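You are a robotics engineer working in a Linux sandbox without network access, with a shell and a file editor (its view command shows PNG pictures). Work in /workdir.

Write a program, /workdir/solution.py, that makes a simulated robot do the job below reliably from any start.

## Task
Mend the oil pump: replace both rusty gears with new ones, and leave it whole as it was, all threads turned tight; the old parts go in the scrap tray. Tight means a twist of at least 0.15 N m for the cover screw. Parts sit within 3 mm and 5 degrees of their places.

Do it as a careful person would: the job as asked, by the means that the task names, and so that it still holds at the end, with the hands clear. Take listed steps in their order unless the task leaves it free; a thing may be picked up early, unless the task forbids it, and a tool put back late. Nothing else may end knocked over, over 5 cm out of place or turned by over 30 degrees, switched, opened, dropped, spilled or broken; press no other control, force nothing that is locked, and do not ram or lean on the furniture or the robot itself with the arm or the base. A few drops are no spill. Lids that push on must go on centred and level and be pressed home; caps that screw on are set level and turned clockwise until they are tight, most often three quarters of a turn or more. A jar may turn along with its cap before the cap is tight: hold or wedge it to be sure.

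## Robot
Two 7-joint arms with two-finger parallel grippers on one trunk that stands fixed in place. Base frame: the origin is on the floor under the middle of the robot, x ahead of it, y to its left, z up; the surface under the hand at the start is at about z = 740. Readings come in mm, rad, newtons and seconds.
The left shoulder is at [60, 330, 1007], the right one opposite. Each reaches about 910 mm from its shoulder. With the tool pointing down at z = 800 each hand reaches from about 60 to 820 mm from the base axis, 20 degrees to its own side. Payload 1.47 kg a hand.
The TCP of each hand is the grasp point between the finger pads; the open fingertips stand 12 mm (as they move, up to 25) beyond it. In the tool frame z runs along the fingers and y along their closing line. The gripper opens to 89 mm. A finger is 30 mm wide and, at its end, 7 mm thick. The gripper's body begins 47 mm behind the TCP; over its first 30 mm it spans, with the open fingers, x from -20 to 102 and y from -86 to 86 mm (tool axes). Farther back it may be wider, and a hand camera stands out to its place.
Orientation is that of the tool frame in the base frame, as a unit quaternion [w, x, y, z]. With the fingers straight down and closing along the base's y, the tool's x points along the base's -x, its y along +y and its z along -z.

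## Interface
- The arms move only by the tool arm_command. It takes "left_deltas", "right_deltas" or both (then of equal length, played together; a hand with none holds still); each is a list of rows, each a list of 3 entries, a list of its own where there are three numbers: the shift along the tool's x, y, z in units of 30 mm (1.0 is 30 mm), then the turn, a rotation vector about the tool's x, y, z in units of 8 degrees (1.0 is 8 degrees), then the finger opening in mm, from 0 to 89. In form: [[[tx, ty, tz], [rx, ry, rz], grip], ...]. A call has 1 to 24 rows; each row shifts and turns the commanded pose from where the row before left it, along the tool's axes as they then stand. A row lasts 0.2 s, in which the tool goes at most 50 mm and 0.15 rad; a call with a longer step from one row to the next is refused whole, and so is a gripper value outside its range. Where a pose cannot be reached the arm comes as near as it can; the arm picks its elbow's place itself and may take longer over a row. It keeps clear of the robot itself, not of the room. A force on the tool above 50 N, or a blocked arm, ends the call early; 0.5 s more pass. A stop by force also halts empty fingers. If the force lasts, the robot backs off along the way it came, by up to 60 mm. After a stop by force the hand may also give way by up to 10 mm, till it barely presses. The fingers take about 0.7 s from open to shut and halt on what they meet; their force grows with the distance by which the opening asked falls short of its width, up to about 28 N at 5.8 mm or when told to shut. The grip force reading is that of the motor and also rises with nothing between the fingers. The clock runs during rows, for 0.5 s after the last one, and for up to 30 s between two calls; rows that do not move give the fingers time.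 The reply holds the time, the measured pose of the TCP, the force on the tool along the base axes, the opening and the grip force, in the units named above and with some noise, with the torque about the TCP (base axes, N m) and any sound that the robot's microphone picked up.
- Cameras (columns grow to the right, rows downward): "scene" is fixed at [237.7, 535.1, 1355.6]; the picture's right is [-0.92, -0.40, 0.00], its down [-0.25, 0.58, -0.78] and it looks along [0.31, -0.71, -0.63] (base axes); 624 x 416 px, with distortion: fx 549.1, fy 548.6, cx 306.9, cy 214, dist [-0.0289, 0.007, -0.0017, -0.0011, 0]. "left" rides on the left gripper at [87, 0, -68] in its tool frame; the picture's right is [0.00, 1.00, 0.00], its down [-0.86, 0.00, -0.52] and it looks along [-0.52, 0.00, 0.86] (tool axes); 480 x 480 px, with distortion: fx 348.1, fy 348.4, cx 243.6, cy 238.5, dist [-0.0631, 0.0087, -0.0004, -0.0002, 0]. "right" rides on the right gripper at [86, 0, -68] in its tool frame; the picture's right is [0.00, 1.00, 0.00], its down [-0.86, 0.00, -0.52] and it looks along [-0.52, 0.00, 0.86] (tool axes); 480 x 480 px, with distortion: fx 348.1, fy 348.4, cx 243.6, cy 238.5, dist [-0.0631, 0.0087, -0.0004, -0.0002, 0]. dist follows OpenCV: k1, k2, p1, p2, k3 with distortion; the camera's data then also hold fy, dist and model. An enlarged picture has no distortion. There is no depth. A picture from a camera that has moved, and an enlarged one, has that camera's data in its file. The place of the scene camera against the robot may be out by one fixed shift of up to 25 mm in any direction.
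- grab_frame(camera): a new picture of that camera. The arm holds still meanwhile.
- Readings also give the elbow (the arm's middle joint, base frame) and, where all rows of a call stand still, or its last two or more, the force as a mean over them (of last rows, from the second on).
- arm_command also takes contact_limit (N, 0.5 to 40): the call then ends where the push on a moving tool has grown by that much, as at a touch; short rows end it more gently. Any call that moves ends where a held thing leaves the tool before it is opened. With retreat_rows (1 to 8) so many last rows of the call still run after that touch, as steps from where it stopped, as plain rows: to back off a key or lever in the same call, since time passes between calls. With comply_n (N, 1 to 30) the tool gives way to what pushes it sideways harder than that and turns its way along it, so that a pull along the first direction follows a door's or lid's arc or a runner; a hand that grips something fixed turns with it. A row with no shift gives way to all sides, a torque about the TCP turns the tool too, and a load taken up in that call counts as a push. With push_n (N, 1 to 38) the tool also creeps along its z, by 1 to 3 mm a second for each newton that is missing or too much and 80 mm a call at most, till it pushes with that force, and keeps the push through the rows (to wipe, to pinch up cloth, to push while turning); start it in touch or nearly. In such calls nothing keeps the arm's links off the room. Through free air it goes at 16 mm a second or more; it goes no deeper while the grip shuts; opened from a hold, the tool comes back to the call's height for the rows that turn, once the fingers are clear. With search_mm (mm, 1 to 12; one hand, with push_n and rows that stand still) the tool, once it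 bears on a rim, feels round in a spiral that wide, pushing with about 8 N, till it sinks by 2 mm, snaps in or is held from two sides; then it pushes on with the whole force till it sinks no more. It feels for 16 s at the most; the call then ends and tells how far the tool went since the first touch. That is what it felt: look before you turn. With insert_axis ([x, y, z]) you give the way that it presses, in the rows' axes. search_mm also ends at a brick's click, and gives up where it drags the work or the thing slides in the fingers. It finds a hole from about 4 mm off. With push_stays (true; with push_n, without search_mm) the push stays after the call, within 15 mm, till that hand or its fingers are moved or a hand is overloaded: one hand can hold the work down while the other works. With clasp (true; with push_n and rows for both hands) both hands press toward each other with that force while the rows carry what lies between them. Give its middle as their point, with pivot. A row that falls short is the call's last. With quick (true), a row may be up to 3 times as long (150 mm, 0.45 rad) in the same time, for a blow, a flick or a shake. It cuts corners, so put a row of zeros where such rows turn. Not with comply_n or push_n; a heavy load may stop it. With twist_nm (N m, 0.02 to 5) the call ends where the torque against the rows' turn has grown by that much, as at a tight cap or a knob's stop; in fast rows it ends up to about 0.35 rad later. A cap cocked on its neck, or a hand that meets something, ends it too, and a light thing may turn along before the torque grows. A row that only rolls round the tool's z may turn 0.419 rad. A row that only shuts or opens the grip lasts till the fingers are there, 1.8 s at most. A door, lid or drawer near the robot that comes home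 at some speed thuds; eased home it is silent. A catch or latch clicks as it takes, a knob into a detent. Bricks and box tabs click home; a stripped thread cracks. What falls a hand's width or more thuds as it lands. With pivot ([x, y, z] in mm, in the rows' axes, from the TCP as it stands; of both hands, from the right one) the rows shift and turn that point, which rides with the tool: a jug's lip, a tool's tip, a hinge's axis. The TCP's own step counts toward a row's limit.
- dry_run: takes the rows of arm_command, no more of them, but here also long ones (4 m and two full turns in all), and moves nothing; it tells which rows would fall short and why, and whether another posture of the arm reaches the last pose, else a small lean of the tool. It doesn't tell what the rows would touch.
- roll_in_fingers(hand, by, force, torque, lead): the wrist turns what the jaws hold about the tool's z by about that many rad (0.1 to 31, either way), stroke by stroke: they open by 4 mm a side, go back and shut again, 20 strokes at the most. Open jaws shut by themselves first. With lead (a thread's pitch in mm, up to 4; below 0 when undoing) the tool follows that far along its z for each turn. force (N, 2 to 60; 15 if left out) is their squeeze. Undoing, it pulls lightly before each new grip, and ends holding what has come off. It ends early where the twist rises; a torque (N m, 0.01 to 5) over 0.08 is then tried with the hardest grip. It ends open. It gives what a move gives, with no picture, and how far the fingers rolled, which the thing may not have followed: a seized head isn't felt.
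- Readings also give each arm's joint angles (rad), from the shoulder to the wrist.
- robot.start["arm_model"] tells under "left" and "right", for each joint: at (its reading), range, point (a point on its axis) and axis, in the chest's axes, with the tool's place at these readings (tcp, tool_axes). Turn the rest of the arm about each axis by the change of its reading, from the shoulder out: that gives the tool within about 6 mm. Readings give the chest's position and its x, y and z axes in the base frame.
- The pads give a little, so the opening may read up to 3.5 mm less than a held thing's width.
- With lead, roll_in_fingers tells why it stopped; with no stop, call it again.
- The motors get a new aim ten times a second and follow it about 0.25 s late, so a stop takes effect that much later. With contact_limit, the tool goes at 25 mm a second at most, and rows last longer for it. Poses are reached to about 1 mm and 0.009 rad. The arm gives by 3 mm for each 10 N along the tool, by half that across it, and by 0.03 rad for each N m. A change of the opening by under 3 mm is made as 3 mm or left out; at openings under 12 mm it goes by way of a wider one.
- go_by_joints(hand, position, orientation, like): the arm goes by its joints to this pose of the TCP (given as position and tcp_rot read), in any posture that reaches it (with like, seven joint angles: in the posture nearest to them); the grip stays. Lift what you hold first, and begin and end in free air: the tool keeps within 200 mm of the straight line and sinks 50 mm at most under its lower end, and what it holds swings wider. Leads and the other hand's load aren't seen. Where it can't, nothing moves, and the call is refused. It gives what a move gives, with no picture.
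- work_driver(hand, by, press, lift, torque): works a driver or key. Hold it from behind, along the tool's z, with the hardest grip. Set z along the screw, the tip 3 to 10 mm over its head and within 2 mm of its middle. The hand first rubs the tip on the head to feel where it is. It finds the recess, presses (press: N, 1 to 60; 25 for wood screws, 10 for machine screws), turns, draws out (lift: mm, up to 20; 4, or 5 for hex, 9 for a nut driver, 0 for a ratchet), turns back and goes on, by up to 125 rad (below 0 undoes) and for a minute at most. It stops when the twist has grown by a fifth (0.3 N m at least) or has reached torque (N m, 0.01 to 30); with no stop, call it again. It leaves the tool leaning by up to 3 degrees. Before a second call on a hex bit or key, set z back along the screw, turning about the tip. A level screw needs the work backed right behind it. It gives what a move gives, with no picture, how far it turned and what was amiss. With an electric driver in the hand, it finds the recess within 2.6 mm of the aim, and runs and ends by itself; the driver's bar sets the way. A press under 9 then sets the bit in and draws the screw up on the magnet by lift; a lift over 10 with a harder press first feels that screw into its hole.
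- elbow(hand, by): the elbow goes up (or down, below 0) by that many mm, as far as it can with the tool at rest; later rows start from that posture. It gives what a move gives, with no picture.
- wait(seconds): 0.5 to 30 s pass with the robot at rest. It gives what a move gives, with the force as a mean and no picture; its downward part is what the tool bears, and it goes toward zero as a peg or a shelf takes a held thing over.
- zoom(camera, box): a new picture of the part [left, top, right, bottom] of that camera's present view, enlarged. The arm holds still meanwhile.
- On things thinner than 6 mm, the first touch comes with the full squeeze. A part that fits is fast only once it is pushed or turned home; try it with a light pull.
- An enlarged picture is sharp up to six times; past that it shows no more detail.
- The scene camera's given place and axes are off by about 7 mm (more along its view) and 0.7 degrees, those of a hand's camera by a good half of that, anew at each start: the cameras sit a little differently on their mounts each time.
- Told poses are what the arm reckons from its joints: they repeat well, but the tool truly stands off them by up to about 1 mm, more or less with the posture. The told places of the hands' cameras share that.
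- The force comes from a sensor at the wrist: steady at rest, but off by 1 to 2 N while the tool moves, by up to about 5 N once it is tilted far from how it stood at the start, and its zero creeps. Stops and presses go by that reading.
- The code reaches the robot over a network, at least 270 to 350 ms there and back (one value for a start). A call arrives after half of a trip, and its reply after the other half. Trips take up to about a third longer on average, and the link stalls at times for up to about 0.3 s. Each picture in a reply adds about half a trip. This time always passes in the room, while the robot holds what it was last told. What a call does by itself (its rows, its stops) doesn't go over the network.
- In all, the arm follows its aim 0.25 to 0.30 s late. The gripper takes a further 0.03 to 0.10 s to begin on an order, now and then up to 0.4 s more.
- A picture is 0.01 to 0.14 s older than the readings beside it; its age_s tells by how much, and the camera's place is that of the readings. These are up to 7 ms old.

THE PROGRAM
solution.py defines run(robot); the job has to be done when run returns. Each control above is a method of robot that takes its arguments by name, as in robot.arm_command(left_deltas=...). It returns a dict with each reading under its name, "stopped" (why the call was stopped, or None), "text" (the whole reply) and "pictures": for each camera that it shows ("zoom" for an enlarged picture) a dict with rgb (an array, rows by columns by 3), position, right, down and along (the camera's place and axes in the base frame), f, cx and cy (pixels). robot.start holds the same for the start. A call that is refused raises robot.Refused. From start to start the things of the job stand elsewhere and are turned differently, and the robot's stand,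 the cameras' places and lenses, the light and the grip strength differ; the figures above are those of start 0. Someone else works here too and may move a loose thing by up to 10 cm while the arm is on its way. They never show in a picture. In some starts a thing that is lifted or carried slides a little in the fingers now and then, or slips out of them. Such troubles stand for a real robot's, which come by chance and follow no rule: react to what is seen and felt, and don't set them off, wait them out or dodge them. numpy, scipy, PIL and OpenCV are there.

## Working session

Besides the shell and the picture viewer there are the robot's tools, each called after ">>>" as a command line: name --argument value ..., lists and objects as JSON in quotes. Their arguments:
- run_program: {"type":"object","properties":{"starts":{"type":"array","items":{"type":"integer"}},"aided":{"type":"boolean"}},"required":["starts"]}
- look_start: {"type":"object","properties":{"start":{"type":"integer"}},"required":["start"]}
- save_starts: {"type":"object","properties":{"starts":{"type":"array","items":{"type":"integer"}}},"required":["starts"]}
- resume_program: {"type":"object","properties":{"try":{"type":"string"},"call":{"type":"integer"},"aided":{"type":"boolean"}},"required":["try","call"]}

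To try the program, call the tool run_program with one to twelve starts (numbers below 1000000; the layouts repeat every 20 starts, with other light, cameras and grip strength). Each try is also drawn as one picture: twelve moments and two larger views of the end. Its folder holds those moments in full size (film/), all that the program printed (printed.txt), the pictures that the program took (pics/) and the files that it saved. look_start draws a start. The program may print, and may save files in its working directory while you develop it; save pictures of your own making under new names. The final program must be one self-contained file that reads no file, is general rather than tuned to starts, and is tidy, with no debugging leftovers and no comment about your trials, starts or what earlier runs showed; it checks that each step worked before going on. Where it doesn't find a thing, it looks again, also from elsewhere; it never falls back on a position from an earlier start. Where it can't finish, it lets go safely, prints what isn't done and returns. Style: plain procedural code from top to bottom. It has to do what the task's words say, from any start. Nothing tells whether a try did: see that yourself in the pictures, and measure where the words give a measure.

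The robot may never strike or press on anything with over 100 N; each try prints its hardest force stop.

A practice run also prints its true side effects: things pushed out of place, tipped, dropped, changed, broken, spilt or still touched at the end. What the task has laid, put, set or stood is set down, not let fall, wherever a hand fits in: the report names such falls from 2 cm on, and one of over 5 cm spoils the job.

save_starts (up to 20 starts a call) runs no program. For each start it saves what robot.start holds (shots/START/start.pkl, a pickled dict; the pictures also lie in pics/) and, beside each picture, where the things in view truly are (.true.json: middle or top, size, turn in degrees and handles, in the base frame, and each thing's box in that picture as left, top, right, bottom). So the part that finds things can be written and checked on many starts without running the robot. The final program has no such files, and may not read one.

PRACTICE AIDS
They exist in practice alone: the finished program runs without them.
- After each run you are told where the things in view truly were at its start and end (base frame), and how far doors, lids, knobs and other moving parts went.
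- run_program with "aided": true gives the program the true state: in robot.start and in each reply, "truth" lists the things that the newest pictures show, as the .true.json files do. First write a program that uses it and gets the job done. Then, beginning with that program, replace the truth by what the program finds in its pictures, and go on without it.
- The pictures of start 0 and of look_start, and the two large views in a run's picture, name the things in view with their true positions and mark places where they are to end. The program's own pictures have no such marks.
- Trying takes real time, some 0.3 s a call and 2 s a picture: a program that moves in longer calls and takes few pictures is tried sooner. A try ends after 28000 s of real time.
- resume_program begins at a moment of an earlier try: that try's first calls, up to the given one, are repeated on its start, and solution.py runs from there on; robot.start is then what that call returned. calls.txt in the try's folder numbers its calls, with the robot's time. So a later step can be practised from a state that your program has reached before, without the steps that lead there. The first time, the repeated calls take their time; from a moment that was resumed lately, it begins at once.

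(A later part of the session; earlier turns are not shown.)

```bash
cd /workdir && ls && wc -l src/*.py && cat dev/build.py && cat dev/wrap.py
```

```text
dev
pics
runs
shots
solution.py
src
src_bak_ctx10
src_bak_ctx8
src_bak_ctx9
start0
v
  167 src/a_geometry.py
  155 src/b_seeing.py
   81 src/c_models.py
  138 src/d_finding.py
  298 src/e_motion.py
  538 src/f_handling.py
  412 src/g_job.py
 1789 total
"""build.py final | dev [resume=path/ck.pkl] [stop=N] [halt=0] [patch=code]"""
import sys, glob, base64, zlib
src = ''.join(open(f).read() for f in sorted(glob.glob('/workdir/src/*.py')))
if sys.argv[1] == 'dev':
    o = dict(a.split('=', 1) for a in sys.argv[2:])
    cfg = 'HALT_ON_FAIL = %s\n' % o.get('halt', '1')
    if 'resume' in o: cfg += 'RESUME = %r\n' % base64.b64encode(zlib.compress(open(o['resume'], 'rb').read())).decode()
    if 'inject' in o: cfg += 'INJECT = %s\n' % o['inject']
    if 'fake' in o: cfg += "FAKE = {8: ['key', 'key block'], 15: ['tray'], 20: ['cover'], 24: ['key block']}\n"
    if 'seed' in o: cfg += 'SEED = %s\n' % o['seed']
    if 'near' in o: cfg += 'NEAR = %s\n' % o['near']
    if 'stop' in o: cfg += 'STOP_AFTER = %s\n' % o['stop']
    src += open('/workdir/dev/wrap.py').read().replace('#CONFIG', cfg).replace('#PATCH', o.get('patch', ''))
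    if 'extra' in o: src += open(o['extra']).read()
    if 'exp' in o: src += open(o['exp']).read() + '\ndef _run(robot):\n    begin(robot)\n    state.update(tries=0, failed=[])\n    experiment()\n'
open('/workdir/solution.py', 'w').write(src)
compile(src, 'solution.py', 'exec'); print(len(src.split('\n')), 'lines')


# ================================================================ DEV WRAPPER (not part of the final program)
import pickle as _pk, time as _tm, os as _os, traceback as _tb, base64 as _b64, zlib as _zl
np.set_printoptions(suppress=True, linewidth=220, precision=1)
_D = dict(n=0, pics=0, step=0, t0=_tm.time(), truth=None)
RESUME = None
STOP_AFTER = None
INJECT = 0
FAKE = None
SEED = 0
NEAR = 0.7
#CONFIG


import builtins as _bi
def _log(*a):
    with open('log.txt', 'a') as f: _bi.print('%6.1f #%d' % (state['reply']['time_s'], _D['n']), *a, file=f)


def print(*a):
    _bi.print(*a)
    with open('log.txt', 'a') as f: _bi.print(*a, file=f)


def _ps(p):
    return '%s yaw %.1f tilt %.1f' % (np.round(p[0], 1).tolist(), yaw_of(p), tilt_of(p))


def _tr(names):
    return [(t['name'], t['centre'], t['yaw'], t['tilt']) for t in _D['truth'] or [] if 'centre' in t and any(n in t['name'] for n in names)]


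_call = call
def call(control, **a):
    r = _call(control, **a)
    _D['n'] += 1
    if r.get('truth'): _D['truth'] = r['truth']
    if control == 'go_by_joints': _log('   BYJOINTS', np.degrees(r[state['hand'] + '_joint angles']).round())
    if control in ('arm_command', 'wait', 'elbow', 'go_by_joints'):
        h = state['hand']; rows = a.get(h + '_deltas', [])
        lim = {k: v for k, v in a.items() if not k.endswith('deltas')}
        extra = [l for l in r['text'].split('\n') if not l.startswith(('left_', 'right_', 'chest', 'time_s', 'stopped')) and 'joints allow' not in l]
        with open('moves.txt', 'a') as f:
            f.write('%6.1f #%d %s %s rows %d %s p %s roll %.1f lean %.1f F %s T %s w %.1f gf %.0f j %s bend %.0f | %s | %s\n' % (
                r['time_s'], _D['n'], h, control[:4], len(rows), lim or '', r[h + '_position'], arm_state(h, tool())[1], 180 - tilt_of(tool()),
                r[h + '_ft_force'], r[h + '_wrist_torque'], r[h + '_width'], r[h + '_gripper_force'], np.degrees(r[h + '_joint angles']).round().astype(int).tolist(), wrist_bend(h, tool()), (r['stopped'] or '')[:110], ' '.join(extra)[:200]))
        if any('sound' in l or 'heard' in l for l in extra): _log('   SOUND', ' '.join(extra)[:200])
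        if r['stopped'] and 'as much as was asked' not in r['stopped']: _log('   STOP', r['stopped'][:200])
    return r


def _overlay(p, items):
    im = (p['image'] * 160 * (0.6 + 0.4 * p['open'][..., None])).clip(0, 255).astype(np.uint8)
    im = cv2.resize(im, None, fx=1.5, fy=1.5, interpolation=cv2.INTER_CUBIC)
    for body, pose in items:
        i = seen_edges(body, pose, p['camera'][0])
        a, b = [(to_pixels(p, placed(pose, body['points'][i] + s * body['steps'][i])) + 0.5) * 1.5 - 0.5 for s in (-0.2, 0.2)]
        for q, r in zip(a, b): cv2.line(im, tuple(int(x) for x in q * 16), tuple(int(x) for x in r * 16), (0, 255, 0), 1, cv2.LINE_AA, 4)
    return im[..., ::-1]


def _dump(tag, body, pose, pictures, share):
    for p in pictures[-2:]:
        cv2.imwrite('f%03d_%s_%02d.jpg' % (p.get('id', 0), tag.replace(' ', ''), share * 100), _overlay(p, [(body, pose)]))


_look = look
def look(points=None):
    p = _look(points)
    _D['pics'] += 1; p['id'] = _D['pics']
    _pk.dump(dict(p, image=(p['image'] * 160).round().astype(np.uint8), open=p['open'].astype(np.uint8), truth=_D['truth'], things=dict(things), fitted=dict(fitted),
                  held=state['held'], hold=state.get('hold')), open('p%03d.pkl' % p['id'], 'wb'))
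    return p


def _name(body):
    return next((k for k, v in globals().items() if v is body), '?')


_fit = fit
def fit(body, arrange, spreads, reaches, numbers=None):
    n, s = _fit(body, arrange, spreads, reaches, numbers)
    _D.setdefault('fits', []).append((s, body, *arrange(n), n))
    return n, s


def _spy(name, truths=()):
    f = globals()[name]
    def g(*a, **k):
        outer = _D.get('fits', []); _D['fits'] = []; t = _tm.time()
        try:
            return f(*a, **k)
        finally:
            fits = _D['fits']; _D['fits'] = outer
            if fits:
                s, body, pose, pics, n = max(fits, key=lambda x: x[0]) if name != 'camera_error' else fits[-1]
                _log('  ', name, a[0] if isinstance(a[0], str) else '', _name(body), 'pic', [p.get('id') for p in pics], 'share %.2f' % s, _ps(pose), 'n', np.round(n, 2).tolist() if name in ('measure_hold', 'camera_error') else '',
                     [(round(tilt_of(x[2])), round(float(x[0]), 2)) for x in fits] if name == 'match_resting' and len(fits) > 1 else '', '%.1fs' % (_tm.time() - t))
                if _D['truth']:
                    near = sorted(_tr(['']), key=lambda t: length(np.array(t[1]) - pose[0]))[:2]
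                    _log('        truth', near)
                _dump(_name(body), body, pose, pics, s)
    globals()[name] = g


for _n in ('measure_pump', 'measure_hold', 'measure_loose', 'match_resting', 'match_tumbled', 'match_key', 'discover', 'camera_error', 'seated_gear', 'sight_screw', 'put_in'):
    _spy(_n)


def _trace(name, show):
    if name not in globals(): return
    f = globals()[name]
    def g(*a, **k):
        r = f(*a, **k)
        if show(r, *a): _log('  ', name, show(r, *a))
        return r
    globals()[name] = g


_trace('take', lambda r, name, c: '%s by %s opening %d w %.1f lean %.0f hold %s' % (name, c[0], c[2], state['width'], 180 - tilt_of(c[1]), np.round(state['hold'][0], 1)))
_trace('drag_clear', lambda r, n: n)
_trace('measure_loose', lambda r, n, *a: '%s %s' % (n, r) if not r else '')
_trace('note_place', lambda r, n, p: '%s %s fitted %s' % (n, _ps(things[n]), n in fitted))
_trace('rest_on', lambda r, goal: 'at %s dz %.1f lean %.0f' % (np.round(goal[0]), tool()[0][2] - goal[0][2], 180 - tilt_of(goal)))
_trace('next_bite', lambda r, *a: '%s %s F %s T %.2f' % (r, np.round(tool()[0], 1), reading('ft_force'), twist_felt()))
_trace('sight_screw', lambda r, *a: 'rise %.1f roll %.0f hold %s' % (r[0], arm_state(state['hand'], r[1])[1], np.round(state['hold'][0], 1)))
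_trace('snug', lambda r: '%s T %.2f roll %.0f w %.1f' % (r, twist_felt(), arm_state(state['hand'], tool())[1], reading('width')))
_unwind = unwind
def unwind():
    t, r, w, n = twist_felt(), arm_state(state['hand'], tool())[1], reading('width'), _D['n']; _unwind()
    if n != _D['n']: _log('   unwind from %.2f roll %.1f w %.1f to %.2f roll %.1f calls %d' % (t, r, w, twist_felt(), arm_state(state['hand'], tool())[1], _D['n'] - n))
_press_home = press_home
def press_home(goal, *a):
    n = _D['n']
    try: _press_home(goal, *a)
    finally: _log('   press_home', state['held'], 'calls', _D['n'] - n, 'off', np.round(tool()[0] - goal[0], 1), 'tip', np.round(compose(tool(), state['hold'])[0] - compose(goal, state['hold'])[0], 1), 'lean %.1f' % (180 - tilt_of(goal)), 'F', reading('ft_force'))


import sys as _sys
_play = play
def play(rows, **limits):
    if _D.get('armed') and state['held'] and _sys._getframe(1).f_code.co_name == 'travel' and len(rows) > 3:
        rng = _D.setdefault('rng', np.random.default_rng(int(abs(state['reply']['left_position'][0]) * 10) + SEED))
        pose, ds = tool(), []
        for t, w, g in rows:
            ds.append(length((pose[0] - things['pump'][0])[:2])); pose = compose(pose, (np.array(t) * 30, spin(np.array(w) * 8)))
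        ks = [k for k, d in enumerate(ds) if d < 75 and k > 0]
        k = rng.choice(ks) if ks and rng.random() < NEAR else rng.integers(1, len(rows))
        k = min(k, 18); _D['armed'] = False
        _log('   INJECT', state['held'], 'row', k, 'of', len(rows), 'd %.0f' % ds[k])
        w = state['width'] + 12
        rows = rows[:k] + [[t, r, float(w)] for t, r, g in (rows + [row(), row()])[k:k + 3]] + [row()] * 3
    return _play(rows, **limits)


def _save(tag):
    keep = {k: v for k, v in state.items() if k not in ('robot', 'first looks', 'reply') and (k != 'overview' or _D['step'] < 6)}
    _pk.dump((keep, dict(things), dict(fitted), {k: _D[k] for k in ('n', 'pics', 'step')}), open('ck_%s.pkl' % tag, 'wb'))


class _Halt(BaseException): pass


def _fake(names):
    rng = np.random.default_rng(int(abs(state['robot'].start['left_position'][0]) * 10) + 31 * _D['step'] + SEED)
    for _ in range(100):
        a, r, yaw = rng.uniform(0, 6.28), rng.uniform(40, 100), rng.uniform(-25, 25)
        new = {n: nudged(things[n], [r * np.cos(a), r * np.sin(a), yaw]) for n in names}
        if all(room([(BULKS[kind_of(n)], p)], names) > 20 and reaching(p[0], [state['worker']] if n != 'tray' else HANDS) for n, p in new.items()):
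            things.update(new); _log('   FAKE', names, round(r)); return


_attempt = attempt
def attempt(step, *a):
    if RESUME and _D['step'] < _D['from']:
        _D['step'] += 1
        return True
    if STOP_AFTER is not None and _D['step'] > STOP_AFTER: raise _Halt()
    _save('%02d' % _D['step'])
    _log('== step', _D['step'], step.__name__, a, 'real %.0f' % (_tm.time() - _D['t0']))
    _D['armed'] = INJECT and _D['step'] > 5 and np.random.default_rng(int(abs(state['robot'].start['left_position'][0]) * 10) + 977 * _D['step'] + SEED).random() < INJECT
    if FAKE and _D['step'] in FAKE: _fake(FAKE[_D['step']])
    ok = _attempt(step, *a)
    if not ok and HALT_ON_FAIL: raise _Halt()
    _D['step'] += 1
    return ok


_begin = begin
def begin(robot):
    if not RESUME: return _begin(robot)
    keep, th, ft, d = _pk.loads(_zl.decompress(_b64.b64decode(RESUME)))
    state.update(keep, robot=robot, reply=robot.start); things.update(th); fitted.update(ft)
    _D.update(n=d['n'], pics=d['pics'] + 100); _D['from'] = d['step']
    call('wait', seconds=0.5)
    #PATCH


_run = run
def run(robot):
    try:
        _run(robot)
    except _Halt:
        print('HALT')
    except Exception:
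        print(_tb.format_exc())
    _save('end')
    _log('END real %.0f' % (_tm.time() - _D['t0']))
```

```bash
cd /workdir && cat src/g_job.py
```

```text
# ---------------------------------------------------------------- the job

OLD_GEARS = {-1: 'old gear 1', 1: 'old gear 2'}
NEW_GEARS = ('new gear 1', 'new gear 2')
STROKE, TIGHT = 240, 0.3


def begin(robot):
    start = robot.start
    things.clear()
    fitted.clear()
    state.update(robot=robot, reply=start, at_rest=True, hand='left', opening=89, held=None, width=0, astray=set(), searches=0,
                 corrections={hand: np.zeros(6) for hand in HANDS}, overview=[])
    state['height error'] = {hand: 0 for hand in HANDS}
    state['mounts'] = {hand: relative(tool(hand), (start['pictures'][hand]['position'], axes_of(start['pictures'][hand])))
                       for hand in HANDS}
    state['lenses'] = {hand: lens_of(start['pictures'][hand]) for hand in HANDS}
    state['first looks'] = [picture_from(hand, start['pictures'][hand]) for hand in HANDS]


def find_pump():
    """The cameras do not agree well yet, so each picture is matched by itself."""
    pictures = state['first looks']
    if state['tries']:
        use(HANDS[state['tries'] % 2])
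        outward = OUTWARD[state['hand']]
        travel(rolled_pose(state['hand'], np.array([330 + 30 * state['tries'], 40 * state['tries'] * outward, 1090]), 30 * outward), 89)
        pictures = [look()]
    guesses = [discover('pump', [picture], (500, 0)) for picture in pictures]
    guesses = [pose for share, pose in guesses if share > 0.55]
    if not guesses:
        raise Mishap('the pump is not to be seen')
    pose = max(guesses, key=lambda pose: sum(match(PUMP_SHUT, [pose], [picture], 25, 2.5)[0] for picture in pictures))
    fitted.update(SEATS)
    fitted.update({name: flat_pose(side * SEAT_SPAN, 0, GEAR_SEAT, 0) for side, name in OLD_GEARS.items()})
    place_pump((at_height(pose[0], TABLE), pose[1]))
    state['worker'] = max(HANDS, key=lambda hand: arm_state(hand, hand_pose(pose[0], 0))[0])
    if not state['tries']:
        state.update(hand=state['worker'], opening=89)


def calibrate(worker):
    """Measures how a hand's camera really sits, from views of the pump with the wrist rolled differently."""
    hand = state['worker'] if worker else next(hand for hand in HANDS if hand != state['worker'])
    use(hand)
    state['corrections'][hand] = np.zeros(6)
    middle, pictures = pump_point(0, 50), []
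    for back, height, roll, half in ((40, 240, 50, 95), (0, 165, 290, 110), (0, 165, 170, 110), (0, 165, 50, 110)):
        pose = rolled_pose(hand, at_height(middle, TABLE + height + 12 * state['tries']) - [back, 0, 0], roll * OUTWARD[hand])
        travel(within_reach(hand, pose, 18), 89)
        pictures.append(look(around(middle, half)))
    share, correction, pose = camera_error(PUMP_SHUT, things['pump'], pictures)
    if share < 0.5:
        raise Mishap(f'the views of the pump by the {hand} camera do not agree')
    state['corrections'][hand] = correction
    place_pump(pose)
    view_bench()


def feel_height():
    """Touches the top of the cover with the working hand, since the thin plate leaves little room for an error in height."""
    hand = state['worker']
    use(hand)
    due = rolled_pose(hand, pump_point(0, BOSS_TOP + fingertip(0)), 50 * OUTWARD[hand])
    travel(raised(due, 30), 0)
    move(raised(due, 9))
    come_to_rest()
    touched = move(raised(due, -8), 2.5, contact_limit=3)
    error = due[0][2] - tool()[0][2]
    move(raised(due, 30))
    if not touched or abs(error) > 6:
        raise Mishap('the top of the cover is not felt where it should be')
    state['height error'][hand] += error


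def view_bench():
    """Two pictures from high up of the side of the bench that lies before the hand in use."""
    hand = state['hand']
    aside = (130 if hand == 'left' else -200) * (1, 0.3, 1.6)[state['tries'] // 2 % 3]
    for back in (0, 150):
        pose = rolled_pose(hand, at_height(things['pump'][0] + [-back, aside, 0], TABLE + 350), 25 * OUTWARD[hand])
        travel(within_reach(hand, pose, 25), 89)
        state['overview'].append(look())


def find_things():
    if state['tries']:
        use(HANDS[state['tries'] % 2])
        view_bench()
    for name in ('tray', 'gear block', 'key block', 'leaflet'):
        if name not in things:
            pictures = [apart_from(picture, things) for picture in state['overview']]
            share, pose = discover(name, pictures, things['pump'][0] - [120, 0, 0])
            if share > (0.55 if name == 'leaflet' else 0.42):
                things[name] = at_height(pose[0], TABLE), pose[1]
    if 'key block' in things and 'key' not in things and not match_key(showing(state['overview'], things['key block'][0] + 85 * UP)):
        del things['key block']
    needed = ('tray', 'key') + ('gear block', 'leaflet') * (state['tries'] < 2)
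    missing = [name for name in needed if name not in things]
    if missing:
        raise Mishap(f"the {' and the '.join(missing)} cannot be seen")
    state['key yaw'] = yaw_of(things['key'])


def find_new_gear(name):
    if state['tries']:
        use(HANDS[state['tries'] % 2])
        view_bench()
    pictures = [apart_from(picture, things, 4) for picture in state['overview'][-4:]]
    grid = ground(things['pump'][0] + [-40, -60, 22], 260 + 25 * state['tries'], 2)
    for point in likely_places(pictures, metal_cue, grid, 18, 4):
        if inspect(name, point, 16):
            return
    raise Mishap(f'the {name} is not to be seen')


def stand_new_gear(name):
    stand(name, [state['worker']])


def socket_turn(top, picture):
    """The direction of the corners of a screw's socket, from the dark and light round its far rim."""
    ring = np.c_[circle(3.1, corners=120), np.full(120, -0.6)]
    shade = np.log(sample(picture['image'], to_pixels(picture, top + ring[:, None]))[:, 0].mean(1) + 0.02)
    away = at_height(top - picture['camera'][0], 0)
    weights = (ring @ away / length(away) + 1).clip(0)
    darkness = ndimage.uniform_filter1d(shade, 20, mode='wrap') - shade
    return np.degrees(np.angle(weights * darkness @ (ring[:, 0] + 1j * ring[:, 1]) ** 6)) / 6


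def sight_screw(side, roll):
    """Measures the key and a screw from just above; gives how far the screw is out and the tool's pose with the key in it."""
    if state['held'] == 'key' and (length(state['hold'][0][:2]) > 2.5 or not 60 < state['hold'][0][2] < 82):
        stow_key()
    fetch('key', [state['worker']])
    home = pump_point(side * SCREW_SPAN, HEAD_TOP)
    rotation = rolled_pose(state['hand'], home, roll)[1]
    travel((home + 29 * UP - rotation @ state['hold'][0], rotation))
    whole = look(np.vstack([around(home, 35), corners_of(KEY, compose(tool(), state['hold']))]))
    close = look(around(home + 14 * UP, 20))
    measure_hold(whole, close)
    measure_pump(whole)
    home = pump_point(side * SCREW_SPAN, HEAD_TOP)
    share, head = best_of(settle(HEAD, flat_pose(*home + rise * UP, 0), [past_load(close)], (1.5, 1, 0.6, 0.4), (0.15, 0.15, 1, 5))
                          for rise in range(0, 15, 2))
    if share < 0.5:
        raise Mishap('the head of the screw is not to be seen')
    rotation = turn('z', wrap(socket_turn(head[0], close) - heading(rotation @ state['hold'][1][:, 0]), 60)) @ rotation
    return head[0][2] - home[2], (head[0] - SOCKET_DEPTH * UP - rotation @ state['hold'][0], rotation)


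def twist_felt():
    """The torque with which the screw resists a clockwise turn."""
    return float(reading('wrist_torque')[2]) - state['torque zero']


def set_key_in(goal):
    """Aims a little toward the shoulder, since the arm gives outward when it presses."""
    state['torque zero'] = float(reading('wrist_torque')[2])
    inward = SHOULDERS[state['hand']][:2] - goal[0][:2]
    press_home(nudged(goal, 0.3 * inward / length(inward)), 1.8, 8, 8)
    state['seat'] = tool()[0][2]


def unwind():
    """Turns the tool until the key is slack in the socket."""
    for _ in range(8):
        if abs(twist_felt()) > 0.06:
            play(roll_rows(1.5 * np.sign(twist_felt()) + 22 * twist_felt()))


def next_bite(stroke):
    """After a stroke, draws the key out, turns it back and sets it in again; tells whether it went to the due depth."""
    unwind()
    shortfall = 0.3 * (4 - reading('ft_force')[2])
    play([row((0, 0, -10)), row()] + roll_rows(-stroke) + [row(), row(), row((0, 0, 4)), row((0, 0, 3.6 + shortfall))]
         + wriggle_rows(2.4, 10))
    state['seat'] += PITCH * stroke / 360
    return tool()[0][2] < state['seat'] + 1.5


def draw_key_out():
    """A key that sticks in the socket is worked loose, not torn out."""
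    height = tool()[0][2] + 15
    for _ in range(8):
        unwind()
        if not move(raised(tool(), height - tool()[0][2]), contact_limit=12):
            return
        if reading('ft_force')[2] < -5:
            play([row((0, 0, 2))] + roll_rows(6) + roll_rows(-6))
    raise Mishap('the key sticks in the screw')


def turn_out(degrees, inward):
    """One stroke of undoing; tells whether it went through.

    A screw that has only just caught in its thread will not turn back, so near that end a stroke begins with a short turn inward."""
    if inward:
        play(roll_rows(-inward) + [row()])
    return not play(roll_rows(inward + degrees), twist_nm=0.5)


def undo_screw(side):
    """Turns a screw out and leaves it standing in the cover; the thread's end is passed within the last stroke."""
    turned_through = False
    for _ in range(10):
        rise, goal = sight_screw(side, 75)
        if turned_through and rise > THREAD_LENGTH - 1.3:
            return
        set_key_in(goal)
        degrees = 60 * round((THREAD_LENGTH - rise) / PITCH * 6 - 1)
        strokes = [min(STROKE, degrees - done) for done in range(0, degrees, STROKE)]
        inward = 30 * (rise > THREAD_LENGTH - 1.5)
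        turned_through = all(turn_out(stroke, inward) and next_bite(stroke) for stroke in strokes) and turn_out(STROKE, 30)
        draw_key_out()
    raise Mishap('the screw does not come out')


def snug():
    """Turns on in small steps; tells whether the twist got high enough before the wrist's end."""
    for _ in range(30):
        if twist_felt() < TIGHT and arm_state(state['hand'], tool())[1] > 15:
            play(roll_rows(-3 - 20 * (TIGHT - twist_felt())))
    return twist_felt() >= TIGHT


def tighten_screw(side):
    """Runs a screw in until its twist is well above the least asked, and sees that its head is down."""
    tight = False
    for _ in range(8):
        rise, goal = sight_screw(side, 300)
        if tight and rise > 2:
            undo_screw(side)
            raise Mishap('the screw binds before it is home')
        if tight:
            return
        set_key_in(goal)
        for _ in range(13):
            if play(roll_rows(-STROKE, 12), twist_nm=0.12) or twist_felt() > 0.12:
                tight = snug()
                break
            if not next_bite(-STROKE):
                break
        draw_key_out()
    raise Mishap('the screw does not go down')


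def take_key():
    fetch('key', [state['worker']])


def stow_key():
    take_key()
    if not (put_key_in([state['key yaw']]) or put_key_in([state['key yaw'] + 180])):
        raise Mishap('there is no room to put the key back')


def lay_aside(name):
    fetch(name, [state['worker']])
    set_down([state['worker']])


def take_cover_off():
    if state['tries'] in (2, 4) and 'cover' in fitted:
        for side in SIDES:
            undo_screw(side)
    lay_aside('cover')


def note_old_gears():
    """Looks how the old gears mesh, so that the new ones can be set the same way."""
    yaw = yaw_of(things['pump'])
    travel(easiest([state['hand']], [hand_pose(pump_point(0, 130), yaw + half) for half in (0, 180)], 40)[1], 40)
    picture = look(around(pump_point(0, HOUSING_TOP), 55))
    measure_pump(picture)
    share, pose = seated_gear([picture], -1)
    if share < 0.3:
        raise Mishap('the old gears are not to be seen')
    state['mesh'] = yaw_of(relative(things['pump'], pose))


def scrap(name):
    if in_tray(name):
        return
    fetch(name, reaching(things['tray'][0]) or HANDS)

    def goal():
        spots = [placed(things['tray'], [x, y, 4]) for x, y in mirrored((25, 18))]
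        poses = [standing_at(spot, hand_pose(spot, yaw)[1]) for spot in spots for yaw in range(0, 360, 30)]
        choice = easiest([state['hand']], poses, state['release'], ['tray'])
        if not choice:
            raise Mishap('there is no room in the tray')
        return choice[1]

    planned, tray = goal(), things['tray']
    travel(raised(planned, 45))
    picture = look()
    measure_hold(picture)
    confirm('tray', picture)
    spot = placed(things['tray'], at_height(local(tray, compose(planned, state['hold'])[0]), 4))
    rest_on(standing_at(spot, planned[1]))


def put_in(name, seats, hover):
    """Sets the held part into the pump at the handiest of these seats and checks that it sits."""
    def goal(seat):
        return holding_at(compose(things['pump'], seat))

    roll = arm_state(state['hand'], tool())[1]
    seat = min(seats, key=lambda seat: abs(wrap(yaw_of(goal(seat)) - yaw_of(things['pump']), 180))
               + abs(arm_state(state['hand'], goal(seat))[1] - roll) / 100)
    travel(raised(goal(seat), hover))
    picture = look(around(pump_point(0, HOUSING_TOP + 15), 62))
    measure_hold(picture)
    measure_pump(picture)
    press_home(goal(seat), 3.5, 8, 8 if kind_of(name) == 'gear' else 2)
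    let_go()
    fitted[name] = seat
    move(raised(tool(), 45), 20)
    picture = look(around(pump_point(0, HOUSING_TOP + 10), 58))
    measure_pump(picture)
    body = GEAR_SEATED if kind_of(name) == 'gear' else BODIES[name]
    share, pose = settle(body, things[name], [picture], (4, 2.5, 1.5, 0.8, 0.5), (0.7, 0.7, 5, 3, 1, 1))
    if share < 0.3 or not sits(relative(things['pump'], pose), seat):
        del fitted[name]
        state['astray'].add(name)
        raise Mishap(f'the {name} does not sit as it should')
    fitted[name] = relative(things['pump'], pose)


def fit_gear(name):
    """The second gear is set with its teeth in the gaps of the first."""
    others = [fitted[other] for other in NEW_GEARS if other != name and other in fitted]
    side = -np.sign(others[0][0][0]) if others else -1
    phase = 18 - yaw_of(others[0]) if others else state['mesh']
    seats = [flat_pose(side * SEAT_SPAN, 0, GEAR_SEAT, phase + 36 * tooth) for tooth in range(10)]
    if name not in fitted or not sits(fitted[name], flat_pose(np.sign(fitted[name][0][0]) * SEAT_SPAN, 0, GEAR_SEAT, 0)):
        fetch(name, reaching(pump_point(side * SEAT_SPAN, 0)))
        put_in(name, seats, 42)


def fit_lid(name):
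    if name not in fitted:
        fetch(name, [state['worker']])
        put_in(name, [SEATS[name]], 30)


def attempt(step, *arguments):
    """Runs a step until it has worked; before each try it finds whatever has gone astray."""
    state['failed'] = []
    for tries in range(9):
        state['tries'] = tries
        try:
            if state['astray']:
                find_strays()
            step(*arguments)
            return True
        except (Mishap, state['robot'].Refused) as mishap:
            print(f'Setback: {mishap}.')
    return False


def clear_hands():
    """Puts down what a hand still holds, if need be just as it is held, and moves the hand aside."""
    if state['held'] and state['tries'] > 1:
        goal = standing_at(free_spots([state['hand']])[state['tries'] - 2], tool()[1])
        travel(raised(goal, 30))
        rest_on(goal)
    empty_hand()
    park()


def run(robot):
    begin(robot)
    steps = [('find the pump', find_pump),
             ("check the helping hand's camera", calibrate, False),
             ("feel the working hand's height", feel_height),
             ("check the working hand's camera", calibrate, True),
             ('find the tray and the key', find_things)]
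    for name in NEW_GEARS:
        steps += [(f'find {name}', find_new_gear, name)]
    for name in NEW_GEARS:
        steps += [(f'stand {name} upright', stand_new_gear, name)]
    steps += [('take the key', take_key),
              ('undo the first screw', undo_screw, -1),
              ('undo the second screw', undo_screw, 1),
              ('put the key back', stow_key),
              ('take the cover off', take_cover_off),
              ('take the wear plate off', lay_aside, 'plate'),
              ('look at the old gears', note_old_gears),
              ('put the first old gear in the tray', scrap, OLD_GEARS[-1]),
              ('put the second old gear in the tray', scrap, OLD_GEARS[1]),
              ('fit the first new gear', fit_gear, NEW_GEARS[0]),
              ('fit the second new gear', fit_gear, NEW_GEARS[1]),
              ('fit the wear plate', fit_lid, 'plate'),
              ('fit the cover', fit_lid, 'cover'),
              ('take the key again', take_key),
              ('tighten the first screw', tighten_screw, -1),
              ('tighten the second screw', tighten_screw, 1),
              ('put the key away', stow_key)]
    undone, stuck = [], False
    for title, step, *arguments in steps:
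        if stuck or not attempt(step, *arguments):
            undone.append(title)
            only_scrap_lost = step is scrap and state['astray'] == set(arguments)
            stuck = stuck or not only_scrap_lost
            while state['astray']:
                del things[state['astray'].pop()]
    attempt(clear_hands)
    print('Not done: ' + '; '.join(undone) + '.' if undone else 'The pump is mended.')
```

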